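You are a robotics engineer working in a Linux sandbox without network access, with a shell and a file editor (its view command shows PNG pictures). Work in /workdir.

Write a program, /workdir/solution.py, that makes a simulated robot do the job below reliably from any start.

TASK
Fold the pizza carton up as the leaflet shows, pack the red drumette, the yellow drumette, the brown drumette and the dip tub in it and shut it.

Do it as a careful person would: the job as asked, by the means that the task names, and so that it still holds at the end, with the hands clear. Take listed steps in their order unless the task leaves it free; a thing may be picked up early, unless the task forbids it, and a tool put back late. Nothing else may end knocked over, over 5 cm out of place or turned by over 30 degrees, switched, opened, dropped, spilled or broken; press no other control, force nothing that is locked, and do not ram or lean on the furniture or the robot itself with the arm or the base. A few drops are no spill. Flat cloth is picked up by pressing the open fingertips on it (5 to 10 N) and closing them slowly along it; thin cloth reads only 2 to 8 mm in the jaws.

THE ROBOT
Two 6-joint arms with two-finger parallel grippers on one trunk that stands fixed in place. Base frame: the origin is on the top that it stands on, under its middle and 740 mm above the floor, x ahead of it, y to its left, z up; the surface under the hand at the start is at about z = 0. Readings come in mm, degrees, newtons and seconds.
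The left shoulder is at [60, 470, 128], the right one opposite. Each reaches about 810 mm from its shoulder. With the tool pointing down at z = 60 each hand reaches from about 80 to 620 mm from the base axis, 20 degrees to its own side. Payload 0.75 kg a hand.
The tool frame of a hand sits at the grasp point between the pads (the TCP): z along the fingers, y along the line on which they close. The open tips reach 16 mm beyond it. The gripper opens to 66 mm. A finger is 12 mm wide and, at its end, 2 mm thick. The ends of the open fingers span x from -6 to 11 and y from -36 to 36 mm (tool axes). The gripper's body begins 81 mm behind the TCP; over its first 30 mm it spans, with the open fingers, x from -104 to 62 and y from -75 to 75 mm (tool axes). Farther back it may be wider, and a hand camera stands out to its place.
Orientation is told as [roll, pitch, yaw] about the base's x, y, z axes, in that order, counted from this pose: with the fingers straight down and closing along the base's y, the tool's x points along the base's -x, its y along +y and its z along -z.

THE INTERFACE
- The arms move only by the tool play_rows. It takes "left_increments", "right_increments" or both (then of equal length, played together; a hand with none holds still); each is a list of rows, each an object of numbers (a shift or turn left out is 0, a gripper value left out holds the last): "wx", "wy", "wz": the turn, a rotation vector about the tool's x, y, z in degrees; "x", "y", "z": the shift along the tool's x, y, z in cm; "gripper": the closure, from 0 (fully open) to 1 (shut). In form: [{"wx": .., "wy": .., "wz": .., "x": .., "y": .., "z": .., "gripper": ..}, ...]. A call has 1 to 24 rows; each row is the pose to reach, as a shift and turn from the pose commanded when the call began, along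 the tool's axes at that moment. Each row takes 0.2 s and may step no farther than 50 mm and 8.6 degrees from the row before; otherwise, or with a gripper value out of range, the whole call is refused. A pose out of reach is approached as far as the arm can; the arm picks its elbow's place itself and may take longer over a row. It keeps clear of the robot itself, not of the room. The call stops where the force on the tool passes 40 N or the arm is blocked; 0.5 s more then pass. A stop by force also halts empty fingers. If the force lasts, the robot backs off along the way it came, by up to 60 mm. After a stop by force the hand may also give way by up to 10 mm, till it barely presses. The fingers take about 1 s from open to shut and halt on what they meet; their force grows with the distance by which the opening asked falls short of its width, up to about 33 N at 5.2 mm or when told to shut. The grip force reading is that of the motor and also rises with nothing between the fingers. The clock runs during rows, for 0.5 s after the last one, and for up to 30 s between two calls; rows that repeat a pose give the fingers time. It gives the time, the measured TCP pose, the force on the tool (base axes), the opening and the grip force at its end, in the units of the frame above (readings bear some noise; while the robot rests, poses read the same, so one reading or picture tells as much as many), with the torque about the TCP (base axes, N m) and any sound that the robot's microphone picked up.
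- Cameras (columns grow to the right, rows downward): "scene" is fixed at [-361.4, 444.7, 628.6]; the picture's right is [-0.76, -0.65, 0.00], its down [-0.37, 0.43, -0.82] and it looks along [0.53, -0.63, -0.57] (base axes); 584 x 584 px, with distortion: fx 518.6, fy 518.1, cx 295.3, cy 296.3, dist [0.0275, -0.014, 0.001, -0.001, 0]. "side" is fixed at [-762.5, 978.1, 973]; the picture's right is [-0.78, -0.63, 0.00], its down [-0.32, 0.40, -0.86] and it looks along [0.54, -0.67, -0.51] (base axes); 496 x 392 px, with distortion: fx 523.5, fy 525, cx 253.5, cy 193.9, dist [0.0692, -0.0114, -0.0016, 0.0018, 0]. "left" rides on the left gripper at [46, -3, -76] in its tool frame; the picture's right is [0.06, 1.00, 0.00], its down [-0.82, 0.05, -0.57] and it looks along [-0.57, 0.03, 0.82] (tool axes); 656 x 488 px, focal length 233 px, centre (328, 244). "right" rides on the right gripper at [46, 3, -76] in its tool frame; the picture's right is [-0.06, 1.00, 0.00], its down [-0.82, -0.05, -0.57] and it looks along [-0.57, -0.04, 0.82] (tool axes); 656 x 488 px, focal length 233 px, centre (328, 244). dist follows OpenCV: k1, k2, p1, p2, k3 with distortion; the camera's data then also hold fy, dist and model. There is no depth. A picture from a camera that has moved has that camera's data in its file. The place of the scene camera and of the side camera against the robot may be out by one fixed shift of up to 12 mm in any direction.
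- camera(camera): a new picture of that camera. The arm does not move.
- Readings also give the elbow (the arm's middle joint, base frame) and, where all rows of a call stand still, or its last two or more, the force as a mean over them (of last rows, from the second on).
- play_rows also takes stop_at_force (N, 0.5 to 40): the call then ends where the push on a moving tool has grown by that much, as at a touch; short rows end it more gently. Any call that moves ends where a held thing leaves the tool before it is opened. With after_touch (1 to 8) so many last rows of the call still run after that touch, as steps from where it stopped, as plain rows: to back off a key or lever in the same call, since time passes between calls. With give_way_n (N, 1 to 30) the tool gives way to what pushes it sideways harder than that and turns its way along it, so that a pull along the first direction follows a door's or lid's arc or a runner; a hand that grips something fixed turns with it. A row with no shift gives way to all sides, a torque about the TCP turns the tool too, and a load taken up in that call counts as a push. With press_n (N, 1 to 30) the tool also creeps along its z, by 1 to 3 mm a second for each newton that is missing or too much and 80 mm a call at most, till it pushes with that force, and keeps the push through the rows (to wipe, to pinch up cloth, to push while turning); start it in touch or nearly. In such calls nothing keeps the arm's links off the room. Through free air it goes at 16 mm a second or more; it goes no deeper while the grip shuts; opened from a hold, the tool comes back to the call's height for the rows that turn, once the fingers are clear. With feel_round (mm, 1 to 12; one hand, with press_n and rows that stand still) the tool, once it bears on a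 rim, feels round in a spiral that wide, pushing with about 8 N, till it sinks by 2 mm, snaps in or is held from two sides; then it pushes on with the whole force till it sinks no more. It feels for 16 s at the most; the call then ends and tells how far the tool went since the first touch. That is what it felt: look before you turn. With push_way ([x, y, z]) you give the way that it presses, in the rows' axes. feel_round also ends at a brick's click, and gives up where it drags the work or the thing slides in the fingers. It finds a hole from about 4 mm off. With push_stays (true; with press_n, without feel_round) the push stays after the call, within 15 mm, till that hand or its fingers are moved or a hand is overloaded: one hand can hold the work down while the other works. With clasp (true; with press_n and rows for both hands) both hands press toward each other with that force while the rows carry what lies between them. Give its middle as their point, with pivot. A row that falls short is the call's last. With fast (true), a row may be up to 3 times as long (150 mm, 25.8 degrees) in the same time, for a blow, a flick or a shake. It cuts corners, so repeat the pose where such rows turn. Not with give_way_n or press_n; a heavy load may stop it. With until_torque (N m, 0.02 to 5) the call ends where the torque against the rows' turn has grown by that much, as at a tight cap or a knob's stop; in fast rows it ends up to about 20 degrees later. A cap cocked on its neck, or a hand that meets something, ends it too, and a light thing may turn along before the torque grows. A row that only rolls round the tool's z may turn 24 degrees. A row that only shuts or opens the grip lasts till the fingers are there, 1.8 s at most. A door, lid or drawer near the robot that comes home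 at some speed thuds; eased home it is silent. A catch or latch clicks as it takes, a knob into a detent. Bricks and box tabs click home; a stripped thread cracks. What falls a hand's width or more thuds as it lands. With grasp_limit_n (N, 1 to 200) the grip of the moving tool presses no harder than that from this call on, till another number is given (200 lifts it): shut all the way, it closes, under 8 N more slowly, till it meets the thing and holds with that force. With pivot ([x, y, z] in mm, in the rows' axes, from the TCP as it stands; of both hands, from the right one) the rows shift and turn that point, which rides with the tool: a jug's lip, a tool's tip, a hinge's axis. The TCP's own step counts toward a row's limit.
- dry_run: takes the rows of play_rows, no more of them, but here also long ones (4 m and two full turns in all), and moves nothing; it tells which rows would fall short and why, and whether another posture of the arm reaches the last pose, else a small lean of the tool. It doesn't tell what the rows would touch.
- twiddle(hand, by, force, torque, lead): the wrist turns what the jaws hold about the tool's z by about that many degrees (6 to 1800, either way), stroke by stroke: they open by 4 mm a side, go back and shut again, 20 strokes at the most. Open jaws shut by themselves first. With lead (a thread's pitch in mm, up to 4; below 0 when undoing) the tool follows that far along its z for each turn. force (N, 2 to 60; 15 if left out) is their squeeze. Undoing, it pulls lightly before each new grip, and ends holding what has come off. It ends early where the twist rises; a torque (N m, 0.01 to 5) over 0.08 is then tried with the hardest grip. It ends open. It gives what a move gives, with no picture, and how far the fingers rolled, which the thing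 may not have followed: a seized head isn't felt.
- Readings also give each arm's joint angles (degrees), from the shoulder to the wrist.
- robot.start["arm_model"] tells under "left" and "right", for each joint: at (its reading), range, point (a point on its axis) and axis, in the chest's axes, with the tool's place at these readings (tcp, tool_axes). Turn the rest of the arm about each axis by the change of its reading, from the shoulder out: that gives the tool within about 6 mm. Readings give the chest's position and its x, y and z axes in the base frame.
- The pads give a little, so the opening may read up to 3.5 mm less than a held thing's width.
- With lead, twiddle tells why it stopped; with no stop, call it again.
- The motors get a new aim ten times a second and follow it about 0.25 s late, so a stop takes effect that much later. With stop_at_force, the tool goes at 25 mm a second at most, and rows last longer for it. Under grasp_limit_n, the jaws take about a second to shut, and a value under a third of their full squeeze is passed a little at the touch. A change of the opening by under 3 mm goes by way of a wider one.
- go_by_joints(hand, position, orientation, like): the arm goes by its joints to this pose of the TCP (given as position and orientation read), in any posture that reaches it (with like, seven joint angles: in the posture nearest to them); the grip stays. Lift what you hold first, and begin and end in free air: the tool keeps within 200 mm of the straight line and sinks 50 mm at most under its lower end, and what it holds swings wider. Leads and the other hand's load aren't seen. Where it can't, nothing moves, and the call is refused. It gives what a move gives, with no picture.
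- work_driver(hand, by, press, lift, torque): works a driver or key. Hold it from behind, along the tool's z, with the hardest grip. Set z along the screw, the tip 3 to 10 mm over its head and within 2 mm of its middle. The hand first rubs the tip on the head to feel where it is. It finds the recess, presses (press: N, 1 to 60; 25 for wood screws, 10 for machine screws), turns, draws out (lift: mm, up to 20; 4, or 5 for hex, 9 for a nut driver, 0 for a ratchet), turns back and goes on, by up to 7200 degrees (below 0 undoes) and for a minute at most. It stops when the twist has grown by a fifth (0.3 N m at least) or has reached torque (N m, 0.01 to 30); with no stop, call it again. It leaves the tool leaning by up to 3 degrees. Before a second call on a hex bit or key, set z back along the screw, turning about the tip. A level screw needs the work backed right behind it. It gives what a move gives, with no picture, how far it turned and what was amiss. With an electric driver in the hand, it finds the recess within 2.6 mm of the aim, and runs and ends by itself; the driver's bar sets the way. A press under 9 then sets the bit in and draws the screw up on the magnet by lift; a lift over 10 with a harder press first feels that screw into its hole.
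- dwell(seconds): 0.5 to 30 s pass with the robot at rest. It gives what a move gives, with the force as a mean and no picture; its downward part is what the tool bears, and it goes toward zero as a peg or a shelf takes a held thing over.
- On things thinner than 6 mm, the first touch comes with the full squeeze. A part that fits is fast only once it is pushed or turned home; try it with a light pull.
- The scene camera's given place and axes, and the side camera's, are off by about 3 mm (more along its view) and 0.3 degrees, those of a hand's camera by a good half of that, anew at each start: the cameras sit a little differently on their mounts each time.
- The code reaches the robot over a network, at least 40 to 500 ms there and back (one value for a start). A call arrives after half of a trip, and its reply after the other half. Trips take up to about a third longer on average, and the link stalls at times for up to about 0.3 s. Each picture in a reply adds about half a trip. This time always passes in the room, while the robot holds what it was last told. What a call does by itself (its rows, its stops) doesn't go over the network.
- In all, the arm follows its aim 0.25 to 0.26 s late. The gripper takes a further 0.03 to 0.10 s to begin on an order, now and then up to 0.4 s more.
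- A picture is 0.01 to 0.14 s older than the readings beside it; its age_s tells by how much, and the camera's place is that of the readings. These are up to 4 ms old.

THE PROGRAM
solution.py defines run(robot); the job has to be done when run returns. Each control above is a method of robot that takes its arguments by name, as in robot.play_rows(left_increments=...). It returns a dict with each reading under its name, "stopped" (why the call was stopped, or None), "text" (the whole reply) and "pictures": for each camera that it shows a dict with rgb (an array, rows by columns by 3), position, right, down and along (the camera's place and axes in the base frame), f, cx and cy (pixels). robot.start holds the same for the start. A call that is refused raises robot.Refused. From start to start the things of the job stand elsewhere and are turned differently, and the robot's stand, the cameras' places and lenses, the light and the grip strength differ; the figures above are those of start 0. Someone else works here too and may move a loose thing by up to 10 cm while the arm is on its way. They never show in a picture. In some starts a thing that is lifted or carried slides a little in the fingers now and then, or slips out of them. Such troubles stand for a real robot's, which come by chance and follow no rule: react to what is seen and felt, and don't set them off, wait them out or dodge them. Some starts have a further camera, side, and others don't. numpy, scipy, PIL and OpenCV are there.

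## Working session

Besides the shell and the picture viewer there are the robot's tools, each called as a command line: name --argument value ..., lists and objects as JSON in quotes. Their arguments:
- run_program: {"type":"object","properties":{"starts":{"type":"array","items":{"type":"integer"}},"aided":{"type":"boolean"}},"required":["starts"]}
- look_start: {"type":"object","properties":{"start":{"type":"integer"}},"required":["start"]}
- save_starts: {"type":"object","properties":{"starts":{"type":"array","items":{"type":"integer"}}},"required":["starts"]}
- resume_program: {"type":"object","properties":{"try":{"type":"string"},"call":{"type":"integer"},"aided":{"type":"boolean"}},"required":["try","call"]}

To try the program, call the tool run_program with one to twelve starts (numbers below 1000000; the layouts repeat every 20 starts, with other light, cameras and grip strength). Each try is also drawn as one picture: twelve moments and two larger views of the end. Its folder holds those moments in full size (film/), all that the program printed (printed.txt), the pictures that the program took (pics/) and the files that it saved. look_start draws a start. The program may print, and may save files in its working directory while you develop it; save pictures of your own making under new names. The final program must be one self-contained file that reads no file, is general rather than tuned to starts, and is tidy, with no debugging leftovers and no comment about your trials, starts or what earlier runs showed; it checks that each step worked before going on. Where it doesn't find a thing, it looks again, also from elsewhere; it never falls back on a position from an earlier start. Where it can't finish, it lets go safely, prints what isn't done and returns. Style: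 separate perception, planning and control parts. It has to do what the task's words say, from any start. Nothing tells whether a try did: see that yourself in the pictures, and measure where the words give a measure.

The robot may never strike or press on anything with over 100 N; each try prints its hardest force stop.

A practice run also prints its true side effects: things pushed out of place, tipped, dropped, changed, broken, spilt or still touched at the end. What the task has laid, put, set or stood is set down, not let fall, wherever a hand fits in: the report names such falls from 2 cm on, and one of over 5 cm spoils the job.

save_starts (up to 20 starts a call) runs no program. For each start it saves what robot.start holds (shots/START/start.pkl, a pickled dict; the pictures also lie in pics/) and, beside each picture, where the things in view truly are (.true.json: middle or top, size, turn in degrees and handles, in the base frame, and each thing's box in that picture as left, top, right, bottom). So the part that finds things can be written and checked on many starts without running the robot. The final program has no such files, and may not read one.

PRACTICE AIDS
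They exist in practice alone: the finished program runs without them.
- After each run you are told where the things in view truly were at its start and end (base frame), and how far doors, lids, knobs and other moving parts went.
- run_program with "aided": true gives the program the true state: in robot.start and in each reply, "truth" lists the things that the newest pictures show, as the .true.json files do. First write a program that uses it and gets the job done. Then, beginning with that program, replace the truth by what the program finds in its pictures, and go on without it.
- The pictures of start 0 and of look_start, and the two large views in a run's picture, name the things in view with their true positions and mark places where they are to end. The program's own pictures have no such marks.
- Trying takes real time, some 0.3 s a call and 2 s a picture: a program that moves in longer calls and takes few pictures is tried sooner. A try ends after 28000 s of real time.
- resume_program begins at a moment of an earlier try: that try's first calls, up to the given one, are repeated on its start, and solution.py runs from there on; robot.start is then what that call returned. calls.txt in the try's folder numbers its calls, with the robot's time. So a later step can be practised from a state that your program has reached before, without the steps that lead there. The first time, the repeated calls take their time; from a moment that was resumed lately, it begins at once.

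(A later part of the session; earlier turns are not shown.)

```bash
cd /workdir; cat p/c_state.py p/c_t_view.py p/c_u_carton.py
```

```text
# ======================================================================================
# Perception: what is known of the arms' errors and of the carton's place
# ======================================================================================


def read_tool(reply, hand):
    rot = Rotation.from_euler("xyz", reply[f"{hand}_orientation"], degrees=True).as_matrix()
    return pose(reply[f"{hand}_position"], rot @ TOOL_DOWN)


def read_camera(picture):
    axes = np.c_[picture["right"], picture["down"], picture["along"]]
    return pose(picture["position"], Rotation.from_matrix(axes).as_matrix())


class Estimate:
    """Kalman filter over each arm's errors (joint offsets, camera shift, base shift), the scene camera's errors,
    the carton's place and its panels' angles."""

    ARM_SPREAD = [0.5, 0.4, 0.4, 2.5, 0.7, 3.0, 1.2, 1.2, 1.5, 2.0, 2.0, 1.0]
    SCENE_SPREAD = [7.0, 7.0, 7.0, 0.35, 0.35, 0.35]
    CREASES = list(PANELS)[1:]
    SCENE, PLACE, ANGLES = slice(24, 30), slice(30, 33), slice(33, None)

    def __init__(self, start):
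        self.mount = {hand: inv(read_tool(start, hand)) @ read_camera(start["pictures"][hand]) for hand in HANDS}
        spread = np.array(self.ARM_SPREAD * 2 + self.SCENE_SPREAD + [0.0] * 3 + [0.3] * len(self.CREASES))
        self.x, self.cov = np.zeros(len(spread)), np.diag(spread ** 2)

    @property
    def place(self):
        return self.x[self.PLACE].copy()

    @property
    def carton(self):
        return flat_pose(self.place)

    def angles(self, x=None):
        return dict(zip(self.CREASES, (self.x if x is None else x)[self.ANGLES]))

    def slot(self, panel):
        return self.ANGLES.start + self.CREASES.index(panel)

    def errors(self, hand, x=None):
        first = 12 * HANDS.index(hand)
        return np.split((self.x if x is None else x)[first:first + 12], [6, 9])

    def tool(self, hand, q, x=None):
        """True pose of the tool at these joint readings."""
        offsets, _, base = self.errors(hand, x)
        return shifted(tool_pose(hand, q + offsets), base)

    def joints(self, hand, tool):
        """Joint readings at which the tool truly has this pose."""
        offsets, _, base = self.errors(hand)
        return joints_for(hand, shifted(tool, -base)) - offsets

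    def camera(self, name, given, x=None):
        """True pose of a camera whose pose reads as given."""
        if name in HANDS:
            q = joints_for(name, given @ inv(self.mount[name]))
            return self.tool(name, q, x) @ shifted(self.mount[name], self.errors(name, x)[1])
        shift, turned = np.split((self.x if x is None else x)[self.SCENE] * (name == "scene"), 2)
        return shifted(given, shift) @ pose(rot=from_rotvec(turned))

    def doubt(self, part, spread):
        """Makes a part of the state less certain."""
        slots = np.atleast_1d(np.arange(len(self.x))[part])
        self.cov[slots, slots] += np.square(spread)

    def update(self, slopes, miss, noise):
        spread = slopes @ self.cov @ slopes.T + noise
        gain = self.cov @ slopes.T @ inv(spread)
        self.x = self.x + gain @ miss
        self.cov = self.cov - gain @ spread @ gain.T

    def touch(self, hand, q, tip, level):
        """Takes in that a fingertip rests at this height. Tells by how much it was thought to be higher."""
        def height(x):
            return apply(self.tool(hand, q, x), tip)[2]
        slopes = np.array([[(height(self.x + 0.01 * way) - height(self.x)) / 0.01 for way in np.eye(len(self.x))]])
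        miss = height(self.x) - level
        self.doubt(12 * HANDS.index(hand) + 11, 1.0)
        self.update(slopes, np.array([-miss]), np.array([[0.04]]))
        return miss



# ======================================================================================
# Perception: pictures
# ======================================================================================

TABLE = np.array([[-40, -580], [700, 600]])


class View:
    """A picture, with its brightness and tints counted from those of the table and the card on it."""

    def __init__(self, name, picture, estimate):
        self.name, self.picture, self.estimate, self.given = name, picture, estimate, read_camera(picture)
        red, green, blue = np.moveaxis(np.log(cv2.GaussianBlur(picture["rgb"].astype(np.float32), (0, 0), 0.6) + 3), 2, 0)
        tints = np.dstack([(red + green + blue) / 3, red - blue, red - green])
        spots = self.on_plane(np.dstack(np.indices(red.shape)[::-1]), 0.0)[..., :2]
        self.on_table = ((TABLE[0] < spots) & (spots < TABLE[1])).all(-1)
        samples = tints[self.on_table][::31]
        wood = samples[(samples[:, 0] > 4.15) & (0.18 < samples[:, 1]) & (samples[:, 1] < 0.62)]
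        wood = np.vstack([wood, np.tile([4.7, 0.4, 0.18], (60, 1))])
        self.light, self.warmth, self.redness = np.moveaxis(tints - np.median(wood, 0).astype(np.float32), 2, 0)
        light, warmth = (cv2.GaussianBlur(layer, (0, 0), 1.0) for layer in (self.light, self.warmth))
        self.brown = warmth > -0.19 + 0.3 * np.clip(-light - 0.3, 0, 1.3)
        self.robot = cv2.morphologyEx((~self.brown & (light < -0.3)).astype(np.uint8), cv2.MORPH_OPEN, np.ones((4, 4))) > 0
        self.layers = np.dstack([self.light, self.redness - 0.15 * self.warmth, self.brown, ~self.robot]).astype(np.float32)
        self.colours = functools.cache(lambda colour: colour_map(self, colour).astype(np.float32))

    def camera(self, x=None):
        return self.estimate.camera(self.name, self.given, x)

    def pixels(self, points):
        """(column, row) of points in the camera's frame; far outside the picture for those that it can't see."""
        picture = self.picture
        x, y = np.moveaxis(points[..., :2] / np.maximum(points[..., 2:], 1e-3), -1, 0)
        k1, k2, p1, p2, k3 = picture.get("dist", np.zeros(5))
        r2 = np.minimum(x * x + y * y, 1.5)
        scale = 1 + r2 * (k1 + r2 * (k2 + r2 * k3))
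        x, y = x * scale + 2 * p1 * x * y + p2 * (r2 + 2 * x * x), y * scale + 2 * p2 * x * y + p1 * (r2 + 2 * y * y)
        pixels = np.stack([picture["f"] * x + picture["cx"], picture.get("fy", picture["f"]) * y + picture["cy"]], -1) - 0.5
        return np.where(points[..., 2:] > 15, np.clip(pixels, -3000, 3000), -3000)

    def on_plane(self, pixels, height):
        """Where the rays through pixels come down to a height, the lens's distortion aside."""
        camera, picture = self.camera(), self.picture
        slopes = (pixels + 0.5 - [picture["cx"], picture["cy"]]) / picture["f"]
        rays = slopes @ camera[:3, :2].T + camera[:3, 2]
        return camera[:3, 3] + rays * (camera[2, 3] - height) / np.maximum(-rays[..., 2:], 1e-3)

    def shows(self, pixels):
        return ((pixels > 2) & (pixels < np.array(self.light.shape[::-1]) - 3)).all(-1)


def sample(image, pixels):
    """An image's values at any array of pixels; 0 outside it."""
    count = pixels.size // 2
    rows = np.resize(pixels.astype(np.float32), (count // 4096 + 1, 4096, 2))
    values = cv2.remap(image, rows, None, cv2.INTER_LINEAR).reshape(-1, *image.shape[2:])
    return values[:count].reshape(*pixels.shape[:-1], *image.shape[2:])


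# ======================================================================================
# Perception: the carton, from its edges and creases
# ======================================================================================

RIM, CREASE, SLOT = range(3)
PIXEL_STEP = 0.5
WALL_TOP = list(PANELS).index("wall top")  # seen from inside, its two creases look like one

# How a kind of line looks: the weights of these cues in the log of its odds.
#                      none  thin  tint  dashed shaded lighter wide  redder sharp
#                            dip   step         inside inside  dip          step
LOOKS = np.array([[-2.7, 1.0, 2.6, 0.4, 0.5, 1.5, 0.5, 2.6, 1.3],  # slot
                  [-2.6, 3.8, 1.2, -4.1, -0.1, 1.7, 2.2, -3.2, 0.6],  # flat crease
                  [-1.4, 1.5, 0.6, -0.5, 1.9, -1.0, 1.2, -1.5, 1.5],  # inner corner
                  [-1.7, 0.9, 2.5, 1.8, -1.0, 0.5, 0.6, -1.1, 0.5],  # cut face, raised
                  [-1.6, -0.1, 2.5, -0.6, -0.6, 3.6, 1.8, -0.6, 0.8],  # cut face on the table
                  [-1.6, 0.3, 3.1, -0.5, -0.8, 0.6, 0.7, -0.7, 0.9],  # outline, raised
                  [-2.9, 1.0, 2.1, -0.3, 2.9, -4.4, 1.5, 0.2, 0.6],  # foot of a wall
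                  [-1.9, -0.9, 4.9, -0.4, -0.7, 2.6, 1.3, -1.4, 0.8]])  # outline on the table
MAP_CORNER, MAP_SIZE = np.array([-150, -200]), np.array([300, 550])


def _panel_map():
    """For each mm of the flat blank, the number of the panel there, or -1."""
    numbers = np.full(MAP_SIZE[::-1], -1, np.int16)
    for number, panel in enumerate(PANELS.values()):
        cv2.fillPoly(numbers, [np.rint(16 * (panel["outline"] - MAP_CORNER)).astype(np.int32)], number, shift=4)
    return numbers


PANEL_MAP = _panel_map()


def panel_at(points):
    x, y = np.moveaxis(np.clip(np.rint(points - MAP_CORNER), 0, MAP_SIZE - 1).astype(int), -1, 0)
    return PANEL_MAP[y, x]


def _marks():
    """Short pieces of the blank's lines: their panel, the one next to it, kind, middle, half length and inward way."""
    marks = []

    def add(number, a, b, kind=None):
        count, inward = max(1, round(norm(b - a) / 24)), (b - a)[::-1] * [-1, 1] / norm(b - a)
        for middle in np.linspace(a, b, 2 * count + 1)[1::2] if norm(b - a) > 12 else []:
            inward = inward if panel_at(middle + 2 * inward) == number else -inward
            beyond = number if kind else panel_at(middle - 1.4 * inward)
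            if beyond <= number:
                marks.append((number, beyond if beyond >= 0 else number, kind or (CREASE if 0 <= beyond < number else RIM),
                              [*middle, 0], [*(b - a) / (2 * count), 0], [*inward, 0]))

    for number, panel in enumerate(PANELS.values()):
        for a, b in zip(panel["outline"], np.roll(panel["outline"], 1, 0)):
            add(number, a, b)
    for sign in (1, -1):
        add(0, np.array([34 * sign, -79.3]), np.array([67 * sign, -79.3]), SLOT)
    return [np.array(column) for column in zip(*marks)]


MARK_PANEL, MARK_PARENT, MARK_KIND, MARK_MIDDLE, MARK_HALF, MARK_INWARD = _marks()


def panels_in_view(view, x):
    """The panels' poses in the camera's frame, for a row of states."""
    return np.array([inv(view.camera(state)) @ flat_pose(state[Estimate.PLACE]) @ np.array(list(panel_frames(view.estimate.angles(state)).values()))
                     for state in x])


def carry(frames, points):
    return (frames[..., :3, :3] @ points[..., None])[..., 0] + frames[..., :3, 3]


class Lines:
    """The marks that a camera sees of the carton in any of a row of states, as dark bands or as outlines."""

    def __init__(self, view, states, wanted=True):
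        frames = panels_in_view(view, states)
        eye = inv(frames)[..., :3, 3]
        facing = (eye - [0, 0, CARD / 2])[..., 2]
        inside, parent_inside = facing[:, MARK_PANEL] > 0, facing[:, MARK_PARENT] > 0
        bent = np.clip(np.c_[np.zeros(len(states)), states[:, Estimate.ANGLES]][:, MARK_PANEL], 0, 110)
        cut_face = (MARK_KIND == RIM) & (((eye[:, MARK_PANEL] - MARK_MIDDLE) * MARK_INWARD).sum(-1) < 0)
        groove = (MARK_KIND == SLOT) | (MARK_KIND == CREASE) & inside & parent_inside

        # A line lies along a face's border; a band reaches across the cut face, or to both sides of a groove.
        spot = MARK_MIDDLE + CARD * Z * np.where(cut_face, 0.5, inside)[..., None]
        spot = spot + MARK_INWARD * (groove * CARD / 2 * np.tan(np.radians(bent / 2)))[..., None]
        across = np.where(cut_face[..., None], CARD / 2 * Z, 1.8 * MARK_INWARD * groove[..., None])
        own = frames[:, MARK_PANEL]
        middle = carry(own, spot)
        centre, a, b, edge, within = (view.pixels(carry(own, spot + way)) for way in (0, -MARK_HALF, MARK_HALF, across, 10 * MARK_INWARD))
        length = norm(b - a, axis=-1) + 1e-6
        normal = (b - a)[..., ::-1] * [-1, 1] / length[..., None]
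        depth = ((within - centre) * normal).sum(-1)
        seen = wanted & view.shows(a) & view.shows(b) & (length > 6) & (cut_face | (np.abs(depth) > 1.2))
        seen &= (MARK_KIND == RIM) | groove & inside & (MARK_PANEL != WALL_TOP) | ~inside & (bent > 25)

        state, mark = np.nonzero(seen)
        eyes, ends = eye[state], carry(inv(frames)[state], middle[seen][:, None])
        share = (CARD / 2 - ends[..., 2]) / (eyes[..., 2] - ends[..., 2])
        hidden = (panel_at((ends + share[..., None] * (eyes - ends))[..., :2]) == np.arange(len(PANELS))) & (share > 0) & (share < 1)
        hidden[np.arange(len(mark)), MARK_PANEL[mark]] = False
        seen[state, mark] = ~hidden.any(-1)

        self.view, (self.state, self.mark) = view, np.nonzero(seen)
        self.spot, self.centre, self.half = spot[seen], centre[seen], (b - a)[seen] / 2
        self.normal = (normal * np.where(depth < 0, -1, 1)[..., None])[seen]
        self.width = np.abs(((edge - centre) * normal).sum(-1))[seen]
        raised = carry((inv(frames[:, :1]) @ frames)[:, MARK_PANEL], spot)[..., 2] > 5
        kinds = [MARK_KIND == SLOT, groove & (bent < 8), groove, cut_face & raised, cut_face, raised, MARK_KIND == CREASE]
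        self.looks = LOOKS[np.select(kinds, range(len(kinds)), len(kinds))[seen]]
        self.weight = np.minimum(length[seen] / 16, 1)
        self.scale = view.picture["f"] / middle[seen][:, 2]

    def slopes(self, states):
        """How far each line lies across from where it is now, in each of these states."""
        moved = self.view.pixels(carry(panels_in_view(self.view, states)[:, MARK_PANEL[self.mark]], self.spot))
        return ((moved - self.centre) * self.normal).sum(-1).T

    def evidence(self, offsets):
        """For each line, shifted by each offset: the log of the odds that it is there; 0 where it would be hidden."""
        across = np.arange(offsets[0] - 15, offsets[-1] + 15, PIXEL_STEP)
        strips = sample(self.view.layers, self.centre[:, None, None] + self.half[:, None, None] * np.linspace(-0.9, 0.9, 11)[:, None, None]
                        + self.normal[:, None, None] * across[:, None])
        dashes = np.minimum(np.abs(np.diff(strips[..., 0], axis=1)), 0.25).mean(1)
        sums, rows = np.cumsum(np.dstack([strips.mean(1), dashes]), 1), np.arange(len(strips))[:, None]

        def mean(near, far):
            first, last = (np.rint((offsets + bound - across[0]) / PIXEL_STEP).astype(int) for bound in (near, far))
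            return (sums[rows, last] - sums[rows, first - 1]) / (last - first + 1)[..., None]

        # Five strips side by side, the line's own in the middle, from the outside to the inside.
        w = np.clip(self.width, 0.5, 7)[:, None]
        light, tint, brown, free, dashes = np.moveaxis(np.array([
            mean(-w - 7, -w - 3), mean(-w - 2.5, -w - 1), mean(-w, w), mean(w + 1, w + 2.5), mean(w + 3, w + 7)]), -1, 0)
        cues = np.tanh([((light[1] + light[3]) / 2 - light[2]) / 0.04, np.abs(tint[1] - tint[3]) / 0.03,
                        (dashes[2] - dashes[::4].max(0)) / 0.04, (light[4] - light[3]) / 0.15, (light[3] - light[2]) / 0.25,
                        (light[::4].min(0) - light[2]) / 0.05, (tint[2] - tint[::4].max(0)) / 0.02,
                        (np.abs(light[1] - light[3]) - np.abs(light[::4] - light[1:4:2]).max(0)) / 0.08])
        odds = self.looks[:, :1] + np.einsum("lc,clo->lo", self.looks[:, 1:], cues)
        return np.clip(0.7 * odds, -0.8, 2.0) * self.weight[:, None] * (free[1:4].min(0) > 0.85) * (brown[3] > 0.6)


def best_match(slopes, offsets, evidence, noise, start, rng, count=240):
    """Finds the state (in units of its spread) at which the lines fall on most evidence. Many guesses go through
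    the lines one by one, each as a Kalman filter that draws one of the line's peaks, or none."""
    rows = np.arange(len(slopes))[:, None]
    peaks = np.where(evidence >= ndimage.maximum_filter1d(evidence, 5, axis=1), evidence, -9)
    best = np.argsort(-peaks, 1)[:, :5]
    spots = offsets[best] + slopes @ start[:, None]
    masses = np.maximum(np.exp(peaks[rows, best]) - 1, 0) * noise[:, None]
    floor = np.exp(np.minimum(ndimage.minimum_filter1d(evidence, 17, axis=1), 0))

    def at(table, lines, z):
        return table[lines, np.clip(np.rint(((z - start) @ slopes[lines].T - offsets[0]) / PIXEL_STEP).astype(int), 0, len(offsets) - 1)]

    z, cov, logs = np.zeros((count, slopes.shape[1])), np.tile(np.eye(slopes.shape[1]), (count, 1, 1)), np.zeros(count)
    for line in np.argsort(-masses.max(1) / noise * rng.uniform(0.2, 1, len(noise))):
        pull = cov @ slopes[line]
        spread = pull @ slopes[line] + noise[line] ** 2
        miss = spots[line] - (z @ slopes[line])[:, None]
        odds = np.c_[masses[line] * np.exp(-miss ** 2 / (2 * spread[:, None])) / np.sqrt(spread[:, None]), at(floor, line, z)].cumsum(1)
        drawn = (odds < odds[:, -1:] * rng.random((count, 1))).sum(1)
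        gain = pull * ((drawn < 5) / spread)[:, None]
        z += gain * miss[np.arange(count), drawn % 5][:, None]
        cov -= gain[:, :, None] * pull[:, None, :]
        logs += 0.4 * np.log(odds[:, -1])
        shares = np.exp(logs - logs.max())
        if shares.sum() ** 2 < 0.3 * count * (shares ** 2).sum():
            kept = np.searchsorted(shares.cumsum() / shares.sum(), (np.arange(count) + 0.5) / count)
            z, cov, logs = z[kept], cov[kept], np.zeros(count)
    scores = at(ndimage.maximum_filter1d(evidence, 3, axis=1), rows[:, 0], z).sum(1) - 0.5 * (z ** 2).sum(1)
    return z[scores.argmax()], cov[scores.argmax()], scores.max()


def align(views, prior, cov, rng, wanted=True, reaches=(44, 6)):
    """Fits the state to the pictures: (state, its covariance, score)."""
    values, ways = np.linalg.eigh(cov)
    root = ways * np.sqrt(np.maximum(values, 0))
    z, found = np.zeros(len(prior)), (prior, cov, 0.0)
    for reach in reaches:
        x, offsets = prior + root @ z, np.arange(-reach, reach + 0.1, PIXEL_STEP)
        seen = [lines for lines in (Lines(view, x[None], wanted) for view in views) if len(lines.mark)]
        if not seen:
            break
        slopes = np.vstack([lines.slopes(x + 0.01 * root.T) for lines in seen]) / 0.01
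        evidence = np.vstack([lines.evidence(offsets) for lines in seen])
        noise = np.concatenate([0.6 + 0.35 * lines.scale + 0.25 * lines.width for lines in seen])
        useful = evidence.any(1)
        _, sizes, basis = np.linalg.svd(slopes[useful] / noise[useful, None], full_matrices=False)
        basis = basis[sizes > 0.3]
        if not len(basis):
            break
        part, part_cov, score = best_match(slopes[useful] @ basis.T, offsets, evidence[useful], noise[useful], basis @ z, rng)
        z = part @ basis
        found = prior + root @ z, cov - root @ basis.T @ (np.eye(len(basis)) - part_cov) @ basis @ root.T, score
    return found


def support(views, x):
    """For each panel, the evidence of its own lines at this state, and their number."""
    sums = np.zeros((2, len(PANELS)))
    for lines in (Lines(view, x[None]) for view in views):
        if len(lines.mark):
            evidence = lines.evidence(np.arange(-1, 1.1, PIXEL_STEP)).max(1)
            sums += [np.bincount(MARK_PANEL[lines.mark], values, len(PANELS)) for values in (evidence, lines.weight * (evidence != 0))]
    return sums


def fit_carton(views, estimate, moved, rng):
    """Aligns the carton, and tries other angles for the panels that were moved."""
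    def with_angles(x, source):
        x = x.copy()
        x[slots] = source[slots]
        return x

    slots = [estimate.slot(panel) for panel in PANELS if panel in moved]
    x, cov, score = align(views, estimate.x, estimate.cov, rng)
    best = x
    for slot in slots:
        near = 2 * cov
        near[slots, slots] += 16
        guesses = np.tile(best, (12, 1))
        guesses[1:, slot] = np.arange(3, 140, 13)
        fits = [align(views, guess, near, rng, reaches=(20,)) for guess in guesses]
        best = max(fits, key=lambda fit: fit[2] - min(abs(fit[0][slot] - estimate.x[slot]) / 5, 6))[0]
    if np.abs(best - x)[slots].max(initial=0) > 5:
        other = align(views, with_angles(estimate.x, best), estimate.cov, rng)
        x, cov, score = max((x, cov, score), other, key=lambda fit: fit[2])
    return x, cov, score
```

```bash
cd /workdir; cat p/c_v_things.py p/d_room.py p/e_plan.py
```

```text
# ======================================================================================
# Perception: the loose things, from their outlines and colours
# ======================================================================================

TUB = "dip tub"
DRUMETTES = ("red drumette", "yellow drumette", "brown drumette")
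DISH_FLOOR = 4.0
LEAFLET_SIZE = (420, 193, 265)
AROUND = np.arange(0, 360, 22.5)


def _club(*sections):
    return np.vstack([np.c_[np.full(len(AROUND), x), radius * cos(AROUND), 14 + 0.77 * radius * sin(AROUND)] for x, radius in sections])


def _disc(radius, *heights):
    return np.vstack([np.c_[radius * cos(AROUND), radius * sin(AROUND), np.full(len(AROUND), z)] for z in heights])


def _corners(xs, ys, z):
    return np.array(list(itertools.product(xs, ys, [z])), float)


# Each thing as convex parts in its own frame, with their colours; a later part covers an earlier one.
SHAPES = {name: [(_club((-41, 3), (-38, 10), (-32, 15.5), (-22, 18), (-10, 16.5), (19, 7.5)), name),
                 (_club((15, 7), (34, 8.2), (40.5, 5.5)), name)] for name in DRUMETTES}
SHAPES[TUB] = [(_disc(26, 28, 33), "blue"), (_disc(20.5, 33), "white")]
SHAPES["dish"] = [(np.vstack([_disc(14, 11) + corner for corner in _corners((-48.5, 48.5), (-86, 86), 0)]), "dish")]
SHAPES["leaflet"] = [(np.vstack([_corners((-210, 210), (-96, 96), 0), _corners((-210, 210), [96], 265)]), "leaflet")]


def colour_map(view, colour):
    """1 where a pixel has a colour, -1 where it hasn't, 0 where that can't be told."""
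    def above(layer, level, width):
        return np.clip((layer - level) / width, -1, 1)

    light, red, yellow = view.light, view.redness, view.warmth - view.redness
    if colour in ("dish", "leaflet"):
        pale = np.where(view.robot, 0, np.where(view.brown, -1, 1) * (view.brown | view.on_table))
        return pale if colour == "leaflet" else np.where(np.max([view.colours(name) for name in DRUMETTES], 0) > 0, 1, pale)
    match = np.min({
        "red drumette": lambda: [above(red, 0.62, 0.12)],
        "yellow drumette": lambda: [above(yellow, 0.45, 0.1), above(light, -1.3, 0.2)],
        "brown drumette": lambda: [above(red - np.maximum(yellow, 0), 0.13, 0.08), above(-red, -0.72, 0.1), above(-light, 0.45, 0.15),
                                   above(light, -2.2, 0.2)],
        "blue": lambda: [above(-red, 0.28, 0.06), above(light, -1.4, 0.2)],
        "white": lambda: [above(-view.warmth, 0.25, 0.08), above(light, -0.3, 0.15)],
    }[colour](), 0)
    return np.where(view.robot & (match < 0), 0, match) * (1.5 if colour == "blue" else 1)


def thing_scores(views, name, poses):
    """For each pose of a thing: the sum of the right colours within its outlines, and the most that it could be."""
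    sums = np.zeros((2, len(poses)))
    for view in views:
        frames, shrink = inv(view.camera()) @ poses, 3 if name == "leaflet" else 1
        points = [apply(frames, part) for part, _ in SHAPES[name]]
        maps = [view.colours(colour)[shrink // 2::shrink, shrink // 2::shrink] for _, colour in SHAPES[name]]
        outlines = [(view.pixels(np.maximum(part, [-np.inf, -np.inf, 16])) + 0.5) / shrink - 0.5 for part in points]
        every = np.concatenate(outlines, 1)
        lows, highs = (np.clip(corner, 0, maps[0].shape[::-1]).astype(int) for corner in (every.min(1), every.max(1) + 2))
        for i in np.nonzero((highs > lows).all(1) & (points[0][..., 2].max(1) > 40))[0]:
            window = np.s_[lows[i, 1]:highs[i, 1], lows[i, 0]:highs[i, 0]]
            labels = np.zeros(maps[0][window].shape, np.uint8)
            for label, outline in enumerate(outlines, 1):
                cv2.fillConvexPoly(labels, cv2.convexHull((8 * (outline[i] - lows[i])).astype(np.int32)), label, shift=3)
            for label, colours in enumerate(maps, 1):
                values = colours[window][labels == label]
                sums[:, i] += values.sum(), np.abs(values).sum()
    return sums


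def fit_thing(views, name, guesses, level=0.0):
    """Improves the best of the guessed places: (pose, share of its outlines that has the right colour, their area)."""
    def scores(places):
        return thing_scores(views, name, pose(level * Z) @ flat_pose(places))

    ways = np.vstack([np.zeros(3), np.eye(3), -np.eye(3)]) * [1, 1, {TUB: 0, "leaflet": 0.4, "dish": 0.7}.get(name, 2)]
    fits = []
    for place in guesses[np.argsort(-scores(guesses)[0])[:4]]:
        step = 16.0 if name in ("leaflet", "dish") else 6.0
        while step > 0.5:
            best = scores(place + step * ways)[0].argmax()
            place, step = place + step * ways[best], step if best else step / 2
        fits.append(place)
    sums = scores(np.array(fits))
    best = sums[0].argmax()
    return pose(level * Z) @ flat_pose(fits[best]), 0.5 + 0.5 * sums[0, best] / max(sums[1, best], 1), sums[1, best]


def guessed_places(views, name):
    """Where a thing may be: a large one anywhere on the table, a small one at the patches of its colour."""
    if name in ("leaflet", "dish"):
        return np.array(list(itertools.product(range(100, 700, 50), range(-500, 501, 50), range(0, 360 if name == "leaflet" else 180, 20))), float)
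    spots = [np.zeros((0, 3))]
    for view in views:
        patches = cv2.GaussianBlur(np.maximum(view.colours(SHAPES[name][0][1]), 0).astype(np.float32) * view.on_table, (0, 0), 8)
        rows, columns = np.nonzero((patches == ndimage.maximum_filter(patches, 15)) & (patches > 0.02))
        strongest = np.argsort(-patches[rows, columns])[:6]
        spots.append(view.on_plane(np.c_[columns, rows][strongest], 33 if name == TUB else 18))
    if name == TUB:
        return (np.vstack(spots)[:, None] * [1, 1, 0] + np.vstack([np.zeros(3), _disc(20, 0)[::2]])).reshape(-1, 3)
    return (np.vstack(spots)[:, None] * [1, 1, 0] + np.c_[_disc(12, 0)[:, :2], AROUND]).reshape(-1, 3)


def blank_places(view, count):
    """The places at which the flat blank's outline best parts card from wood, which is redder."""
    cell, pad = 8.0, 46
    x, y = (np.arange(low - pad * cell, high + pad * cell, cell) for low, high in TABLE.T)
    points = np.stack(np.meshgrid(x, y, [CARD], indexing="ij"), -1).reshape(-1, 3)
    brown = view.brown.astype(np.float32)
    smooth = cv2.GaussianBlur(np.dstack([view.layers[..., 1] * brown, brown]), (0, 0), 2.0)
    tint, cover = sample(smooth, view.pixels(apply(inv(view.camera()), points))).reshape(len(x), len(y), 2).transpose(2, 0, 1)
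    tint = sliding_window_view(np.where(cover > 0.8, tint, np.nan), (len(x) - 2 * pad, len(y) - 2 * pad))
    outer = panel_at(MARK_MIDDLE[:, :2] - 11 * MARK_INWARD[:, :2]) < 0
    yaws, scores = np.arange(0, 360, 3), []
    for yaw in yaws:
        inside, outside = (np.rint(apply(flat_pose([0, 0, yaw]), (MARK_MIDDLE + far * MARK_INWARD)[outer]) / cell).astype(int).T + pad for far in (10, -10))
        scores.append(np.nansum(np.tanh((tint[outside[0], outside[1]] - tint[inside[0], inside[1]]) / 0.025), 0))
    scores = np.array(scores)
    peaks = np.argwhere(scores == ndimage.maximum_filter(scores, 7, mode="wrap"))
    turns, rows, columns = peaks[np.argsort(-scores[tuple(peaks.T)])[:count]].T
    return np.c_[x[rows + pad], y[columns + pad], yaws[turns]]

# ======================================================================================
# Planning: room for the carton and the arms
# ======================================================================================
# A solid is a function of x, y and z that gives the distance from it.


def upright(outside, top):
    def gap(x, y, z):
        out, above = outside(x, y), z - top
        return np.hypot(np.maximum(out, 0), np.maximum(above, 0)) + np.minimum(np.maximum(out, above), 0)
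    return gap


def post(middle, radius, top):
    return upright(lambda x, y: np.hypot(x - middle[0], y - middle[1]) - radius, top)


def block(place, size):
    def outside(x, y):
        x, y = x - place[0], y - place[1]
        along = np.abs(x * cos(place[2]) + y * sin(place[2])) - size[0] / 2
        across = np.abs(y * cos(place[2]) - x * sin(place[2])) - size[1] / 2
        return np.hypot(np.maximum(along, 0), np.maximum(across, 0)) + np.minimum(np.maximum(along, across), 0)
    return upright(outside, size[2])


def easel(place, size):
    """A block whose face slopes back, along its y, from its foot to its top."""
    box, frame = block(place, size), flat_pose(place)
    normal = frame[:3, :3] @ [0, -size[2], size[1]] / np.hypot(size[1], size[2])
    foot = apply(frame, [0, -size[1] / 2, 0])
    return lambda x, y, z: np.maximum(box(x, y, z), normal[0] * x + normal[1] * y + normal[2] * z - normal @ foot)


def place_of(frame):
    return np.array([*frame[:2, 3], atan2(frame[1, 0], frame[0, 0])])


def dish_solid(dish):
    """The dish, as high as the drumettes in it."""
    return block(place_of(dish), (125, 200, 34))


TRUNK = [post((0, 0), 52, 45), post((0, 0), 36, 100), post((0, 0), 20, 900)]
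ARM_FEET = [solid for at in SHOULDER.values()
            for solid in (post(at, 108, 75), post(at, 62, 170), block((-50, at[1], 0), (190, 204, 75)))]
TABLE_EDGE = -45.0
AT_EASE = {"joint": 12.0, "reach": 22.0, "gap": 16.0, "apart": 28.0}


def ball_gap(a, b, in_step=False):
    """Least gap between two rows of sets of balls: between any two sets, or between those that go together."""
    (middles_a, radii_a), (middles_b, radii_b) = a, b
    if in_step:
        return min(ball_gap((one, radii_a), (other, radii_b)) for one, other in zip(middles_a, middles_b))
    apart = cdist(middles_a.reshape(-1, 3), middles_b.reshape(-1, 3)).reshape(-1, len(radii_a), middles_b.size // 3)
    return ((apart.min(0) - radii_a[:, None]).min(0).reshape(-1, len(radii_b)) - radii_b).min()


class Room:
    """The things on the table that the carton and the arms have to keep clear of, as tables of distances."""

    LOW, CELL, CELLS = np.array([-400, -820, 0]), 5.0, np.array([261, 321, 66])

    def __init__(self):
        self.things, self._joined = {}, {}
        self.set("robot", *TRUNK, *ARM_FEET)
        self.things["robot"][:2] = 99  # flat card slides under the robot's feet

    def set(self, name, *solids):
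        """Puts a thing into the room; without solids, takes it out."""
        x, y, z = (low + self.CELL * np.arange(count) for low, count in zip(self.LOW, self.CELLS))
        table = np.full((len(z), len(x), len(y)), 99, np.int8)
        for solid in solids:
            table = np.minimum(table, np.rint(np.clip(solid(x[:, None], y, z[:, None, None]), -99, 99)).astype(np.int8))
        self.things[name], self._joined = table, {}

    def _table(self, but):
        if but not in self._joined:
            self._joined[but] = np.min([table for name, table in self.things.items() if name not in but], 0)
        return self._joined[but]

    def _cells(self, points):
        x, y, z = np.moveaxis(np.clip(np.rint((points - self.LOW) / self.CELL).astype(int), 0, self.CELLS - 1), -1, 0)
        return z, x, y

    def gap(self, points, but=()):
        return self._table(but)[self._cells(points)].astype(float)

    def carton_gap(self, places, points, but=()):
        return self.gap(apply(flat_pose(places), points), but).min(-1)

    def lattice_gaps(self, lattice, points, but=()):
        """The same for all places of a lattice (x, y, yaw) whose steps are three cells."""
        windows = sliding_window_view(self._table(but), [3 * count - 2 for count in lattice.shape[:2]], (1, 2))[..., ::3, ::3]
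        return np.stack([windows[self._cells(apply(corner, points))].min(0) for corner in flat_pose(lattice[0, 0])], -1).ravel()

    def ease(self, hand, tools, but=()):
        """1 where an arm takes a row of poses with room to spare; under 0 where it can't."""
        ease = np.full(len(tools), -1.0)
        wrists = tools[..., :3, 3] - HAND_LENGTH * tools[..., :3, 2]
        spare = UPPER_ARM + FOREARM - 4 - norm(wrists - SHOULDER[hand], axis=-1).max(-1)
        some = np.nonzero(spare > 0)[0]
        q = joints_for(hand, tools[some])
        free = np.minimum(joint_margin(q).min(-1) / AT_EASE["joint"], np.minimum(spare[some] / AT_EASE["reach"], 1.0))
        able = (free > 0) & (np.abs(np.diff(q, axis=-2)).max((-1, -2), initial=0) < 120)
        some = some[able]
        middles, radii = arm_balls(hand, tools[some], q[able])
        gaps = (self.gap(middles, but) - radii).min((-1, -2), initial=99)
        over_table = middles[..., :2, 0].min((-1, -2), initial=99) - TABLE_EDGE
        ease[some] = np.minimum(free[able], np.minimum(gaps, over_table) / AT_EASE["gap"])
        return ease

    def route(self, hand, start, goal, balls, but=()):
        """Joint angles that lead an arm from start to goal, clear of everything and of these balls."""
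        def least_gap(qs):
            middles, radii = arm_balls(hand, np.array([tool_pose(hand, q) for q in qs]), qs)
            free = np.minimum(self.gap(middles, but), middles[..., 2]) - radii
            return min(free.min(), ball_gap((middles, radii), balls))

        def gap(route):
            corners = [start, *route]
            return least_gap(np.vstack([np.linspace(a, b, int(np.abs(b - a)[:3].max() / 2 + np.abs(b - a)[3:].max() / 6) + 2)
                                        for a, b in zip(corners, corners[1:])]))

        def raised(q, height):
            for back in (0, 40, 90):
                tool = tool_pose(hand, q)
                home = (SHOULDER[hand] - tool[:3, 3]) * [1, 1, 0]
                higher = joints_for(hand, shifted(tool, height * Z + back * home / norm(home)))
                if joint_margin(higher) > 4:
                    return higher
            return q + [0, -height / 8, 0, 0, 0, 0]

        wanted = min(25.0, least_gap(np.array([start, goal])) - 4)
        routes = [[goal]] + [[raised(start, height), raised(goal, height), goal] for height in (50, 110, 190)]
        for height in (60, 150):
            a, b = raised(start, height), raised(goal, height)
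            for tucked in ([-10, 75, 60], [-35, 85, 90]):
                a2, b2 = (np.r_[q[0], tucked[:2], 0, tucked[2], q[5]] for q in (a, b))
                routes += [[a, (a2 + b2) / 2, b, goal], [a, a2, b2, b, goal]]
        found = []
        for route in routes:
            found.append(gap(route))
            if found[-1] >= wanted:
                return route
        if max(found) > min(5.0, wanted - 4):
            return routes[int(np.argmax(found))]
        raise Trouble(f"no free way for the {hand} hand")


# ======================================================================================
# Planning: where the carton has to stand for each step, and which hand does what
# ======================================================================================

LEAST_EASE = 0.3
LATTICE = np.stack(np.meshgrid(np.arange(15.0, 481, 15), np.arange(-400.0, 331, 15), np.arange(0.0, 360, 5), indexing="ij"), -1)
PLACES = LATTICE.reshape(-1, 3)
HOPELESS = 3000.0


class Option(NamedTuple):
    """A way for one hand to do a step: its telling tool poses as a function of the carton's poses."""
    hand: str
    tools: Callable
    how: object = None
    cost: float = 0.0
    gripper: np.ndarray = None  # the balls' middles in the carton's frame, if they are fixed in it


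def fixed_to_carton(hand, tools, how=None, cost=0.0):
    tools = np.array(tools)
    return Option(hand, lambda cartons: cartons[..., None, :, :] @ tools, how, cost, apply(tools, GRIPPER_BALLS[:, :3]))


def leaning_home(hand, tips, yaw, lean, how=None, cost=0.0):
    """Fingertips at points of the carton, the tool turned and leaning with respect to the way to its shoulder."""
    def tools(cartons):
        points = apply(cartons, tips)
        way = SHOULDER[hand] - points.mean(-2)
        heading = atan2(way[..., 1], way[..., 0])
        rot = pointing(heading + 180 + yaw, lean, heading)[..., None, :, :]
        return pose(points - rot @ FINGERTIP, rot)
    return Option(hand, tools, how, cost + lean)


class Need:
    """What a step needs: room for the carton's points, one of the options and, if there are helpers, one that fits
    with it. If they are in step, the two hands take their poses together, one by one."""

    def __init__(self, points, options, helpers=None, fits=lambda option, helper: True, in_step=False):
        def crowding(option, helper):
            if option.hand == helper.hand or not fits(option, helper):
                return np.inf
            if option.gripper is None or helper.gripper is None:
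                return 0.0
            radii = GRIPPER_BALLS[:, 3]
            return self.price(ball_gap((option.gripper, radii), (helper.gripper, radii), in_step) / AT_EASE["apart"])

        self.points, self.options, self.helpers, self.in_step = points, options, helpers, in_step
        self.crowding = np.array([[crowding(option, helper) for helper in helpers] if helpers else [0.0] for option in options])

    @staticmethod
    def price(ease):
        return np.where(ease >= LEAST_EASE, 250 * (1 - np.minimum(ease, 1)), np.inf)


class Stage(NamedTuple):
    """A part of the job: what it needs, as a function of the panels' angles, and the angles that it leaves."""
    name: str
    need: Callable
    leaves: dict


class Plan(NamedTuple):
    way: np.ndarray  # the carton's places, from where it is to where the step is done
    option: Option
    helper: Option
    ease: float


def place_number(place):
    return int(norm(np.c_[PLACES[:, :2] - place[:2], 3 * wrap(PLACES[:, 2] - place[2])], axis=1).argmin())


def shape_after(stages):
    return {**dict.fromkeys(PANELS, 0.0), **{panel: angle for stage in stages for panel, angle in stage.leaves.items()}}


def option_balls(carton, hand, tools):
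    return arm_balls(hand, tools(carton), joints_for(hand, tools(carton)))


class Planner:
    """Looks ahead over all stages, in a lattice of places. Things that can be put aside don't count there: the tub,
    and the dish as long as the carton is being folded, if that is asked for."""

    def __init__(self, room, groups, without_dish=False):
        self.room, self.groups, self.without_dish = room, groups, without_dish
        number = np.arange(len(PLACES)).reshape(LATTICE.shape[:3])
        self.links = np.hstack([[number[:-1].ravel(), number[1:].ravel()], [number[:, :-1].ravel(), number[:, 1:].ravel()],
                                [number.ravel(), np.roll(number, 1, 2).ravel()]])
        self.forget()

    def forget(self):
        self._outlooks, self._prices = {}, {}

    def _absent(self, done):
        return (TUB, "dish") if self.without_dish and not shape_after(done)["back wall"] else (TUB,)

    def _prices_at(self, need, places, but):
        """(numbers of the places that might do, ease and price of each option and each helper there)."""
        def rate(options):
            cartons = flat_pose(places[usable])
            ease = np.array([self.room.ease(option.hand, option.tools(cartons), but) for option in options])
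            return ease, np.array([[option.cost] for option in options]) + need.price(ease)

        usable = np.arange(len(places))
        ease, price = rate(need.options)
        usable = np.nonzero(np.isfinite(price).any(0))[0]
        alone = np.ones((1, len(usable))), np.zeros((1, len(usable)))
        return usable, ease[:, usable], price[:, usable], *(rate(need.helpers) if need.helpers else alone)

    def best(self, need, places, costs, but=()):
        """(cost, place's number, option, helper, ease) of the cheapest way to meet a need at one of these places."""
        found = (np.inf,)
        if not need.options or need.helpers == []:
            return found
        usable, ease, price, helper_ease, helper_price = self._prices_at(need, places, but)
        room = self.room.carton_gap(places[usable], need.points, but) / AT_EASE["gap"]
        prices = price[:, None] + helper_price + need.price(room) + costs[usable]
        hopes = prices + need.crowding[..., None]
        for n in np.argsort(hopes.min((0, 1))):
            balls = functools.cache(functools.partial(option_balls, flat_pose(places[usable[n]])))
            for i, j in sorted(map(tuple, np.argwhere(hopes[..., n] < found[0])), key=lambda pair: hopes[(*pair, n)])[:40]:
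                if hopes[i, j, n] < found[0]:
                    option, helper = need.options[i], need.helpers[j] if need.helpers else None
                    apart = ball_gap(balls(*option[:2]), balls(*helper[:2]), need.in_step) / AT_EASE["apart"] if helper else 1
                    if prices[i, j, n] + need.price(apart) < found[0]:
                        found = (prices[i, j, n] + need.price(apart), usable[n], option, helper,
                                 min(ease[i, n], helper_ease[j, n], room[n], apart))
        return found

    def _spread(self, costs, gaps, least=6):
        """For each place, the least sum of a place's cost and the way from there; and the place before it on that way."""
        toll = np.where(gaps >= least, 4.5 * (1 + np.clip(20.0 - gaps, 0, 30) / 5), np.inf)[self.links].max(0)
        free, sources = np.isfinite(toll), np.nonzero(np.isfinite(costs))[0]
        ends = np.hstack([self.links[:, free], [np.full(len(sources), len(PLACES)), sources]])
        graph = sparse.coo_matrix((np.r_[toll[free], costs[sources] + 1], tuple(ends)), (len(PLACES) + 1,) * 2)
        sums, before = csgraph.dijkstra(graph, directed=False, indices=len(PLACES), return_predecessors=True)
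        return sums[:-1], before[:-1]

    def _stage_costs(self, stage, done):
        """For each place, the cost of doing a stage there, and all the rest. The arms are tried at a sample of places."""
        need, absent = stage.need(shape_after(done)), self._absent(done)
        room = need.price(self.room.lattice_gaps(LATTICE, need.points, absent) / AT_EASE["gap"])
        prices = self._prices.setdefault(stage.name, np.full(len(PLACES), np.nan))
        some = np.nonzero(np.isfinite(room) & np.isnan(prices) & (PLACES @ [1, 2, 3] // 15 % 3 == 0))[0]
        prices[some] = np.inf
        for batch in np.array_split(some, len(some) // 2000 + 1) if need.options and need.helpers != [] else []:
            usable, _, price, _, helper_price = self._prices_at(need, PLACES[batch], absent)
            prices[batch[usable]] = (price[:, None] + helper_price + need.crowding[..., None]).min((0, 1))
        return np.fmin(room + prices, HOPELESS) + self.outlook([*done, stage])

    def pending(self, done):
        """The stages that may come next."""
        names = {stage.name for stage in done}
        return next(filter(None, ([stage for stage in group if stage.name not in names] for group in self.groups)), [])

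    def _choices(self, done):
        key = frozenset(stage.name for stage in done)
        if key not in self._outlooks:
            gaps = self.room.lattice_gaps(LATTICE, carton_points(shape_after(done)), self._absent(done))
            self._outlooks[key] = [(stage, *self._spread(self._stage_costs(stage, done), gaps)) for stage in self.pending(done)]
        return self._outlooks[key]

    def outlook(self, done):
        """For each place, the cost of the rest of the job from there."""
        return np.min([costs for _, costs, _ in self._choices(done)] or [np.zeros(len(PLACES))], 0)

    def next_stage(self, done, place):
        """The stage that is best done next, and the lattice's way to where it is done."""
        way = [place_number(place)]
        stage, _, before = min(self._choices(done), key=lambda choice: choice[1][way[0]])
        while before[way[-1]] < len(PLACES):
            way.append(before[way[-1]])
        return stage, PLACES[way]

    def cost(self, done, place):
        return self.outlook(done)[place_number(place)]

    def swept(self, done, place, count=99):
        """Points (x, y) over which the carton is expected to pass in the next stages."""
        done, points = list(done), [apply(flat_pose(place), carton_points(shape_after(done)))]
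        while self.pending(done) and len(points) <= count:
            stage, way = self.next_stage(done, place)
            points.append(apply(flat_pose(way[::-1][::2]), carton_points(shape_after(done))).reshape(-1, 3))
            done, place = [*done, stage], way[-1]
        return np.vstack(points)[:, :2]

    def plan(self, need, place, points, outlook, but=()):
        """Where and how a step is best done, in view of what comes after it; None if nowhere."""
        here = place_number(place)
        near = norm(np.c_[PLACES[:, :2] - PLACES[here, :2], 3 * wrap(PLACES[:, 2] - PLACES[here, 2])], axis=1) < 16
        gaps = self.room.lattice_gaps(LATTICE, points, but)
        ways, before = self._spread(np.where(np.arange(len(PLACES)) == here, 0, np.inf), gaps, min(6, gaps[here] - 2))
        costs = ways + outlook + 110
        found = self.best(need, place[None], outlook[near].min(keepdims=True), but)
        found = found[0], None, *found[2:]
        order = np.nonzero((costs < found[0]) & (self.room.lattice_gaps(LATTICE, need.points, but) >= LEAST_EASE * AT_EASE["gap"]))[0]
        order = order[np.argsort(costs[order])]
        for batch in np.array_split(order, len(order) // 500 + 1):
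            if not len(batch) or found[0] < costs[batch[0]] + 60:
                break
            better = self.best(need, PLACES[batch], costs[batch], but)
            if better[0] < found[0]:
                found = better[0], batch[better[1]], *better[2:]
        if found[0] == np.inf:
            return None
        numbers = [] if found[1] is None else [found[1]]
        while numbers and before[numbers[0]] not in (here, len(PLACES)):
            numbers.insert(0, before[numbers[0]])
        way = np.vstack([place, PLACES[numbers]])
        way[:, 2] = np.unwrap(way[:, 2], period=360)
        return Plan(way, *found[2:])

    def leg(self, way, points, holds):
        """The longest straight move along a way that one of the holds can make: (places, hold)."""
        least = min(8.0, self.room.carton_gap(way, points).min() - 3)
        for end in way[:0:-1]:
            places = np.linspace(way[0], end, int(norm((end - way[0]) * [1, 1, 3]) / 12) + 2)
            if self.room.carton_gap(places, points).min() >= least:
                eases = [self.room.ease(hold.hand, hold.tools(flat_pose(places)).reshape(1, -1, 4, 4))[0] for hold in holds]
                prices = Need.price(np.array(eases)) + [hold.cost for hold in holds]
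                if prices.min() < np.inf:
                    return places, holds[prices.argmin()]
        raise Trouble("no hand can move the carton")
```

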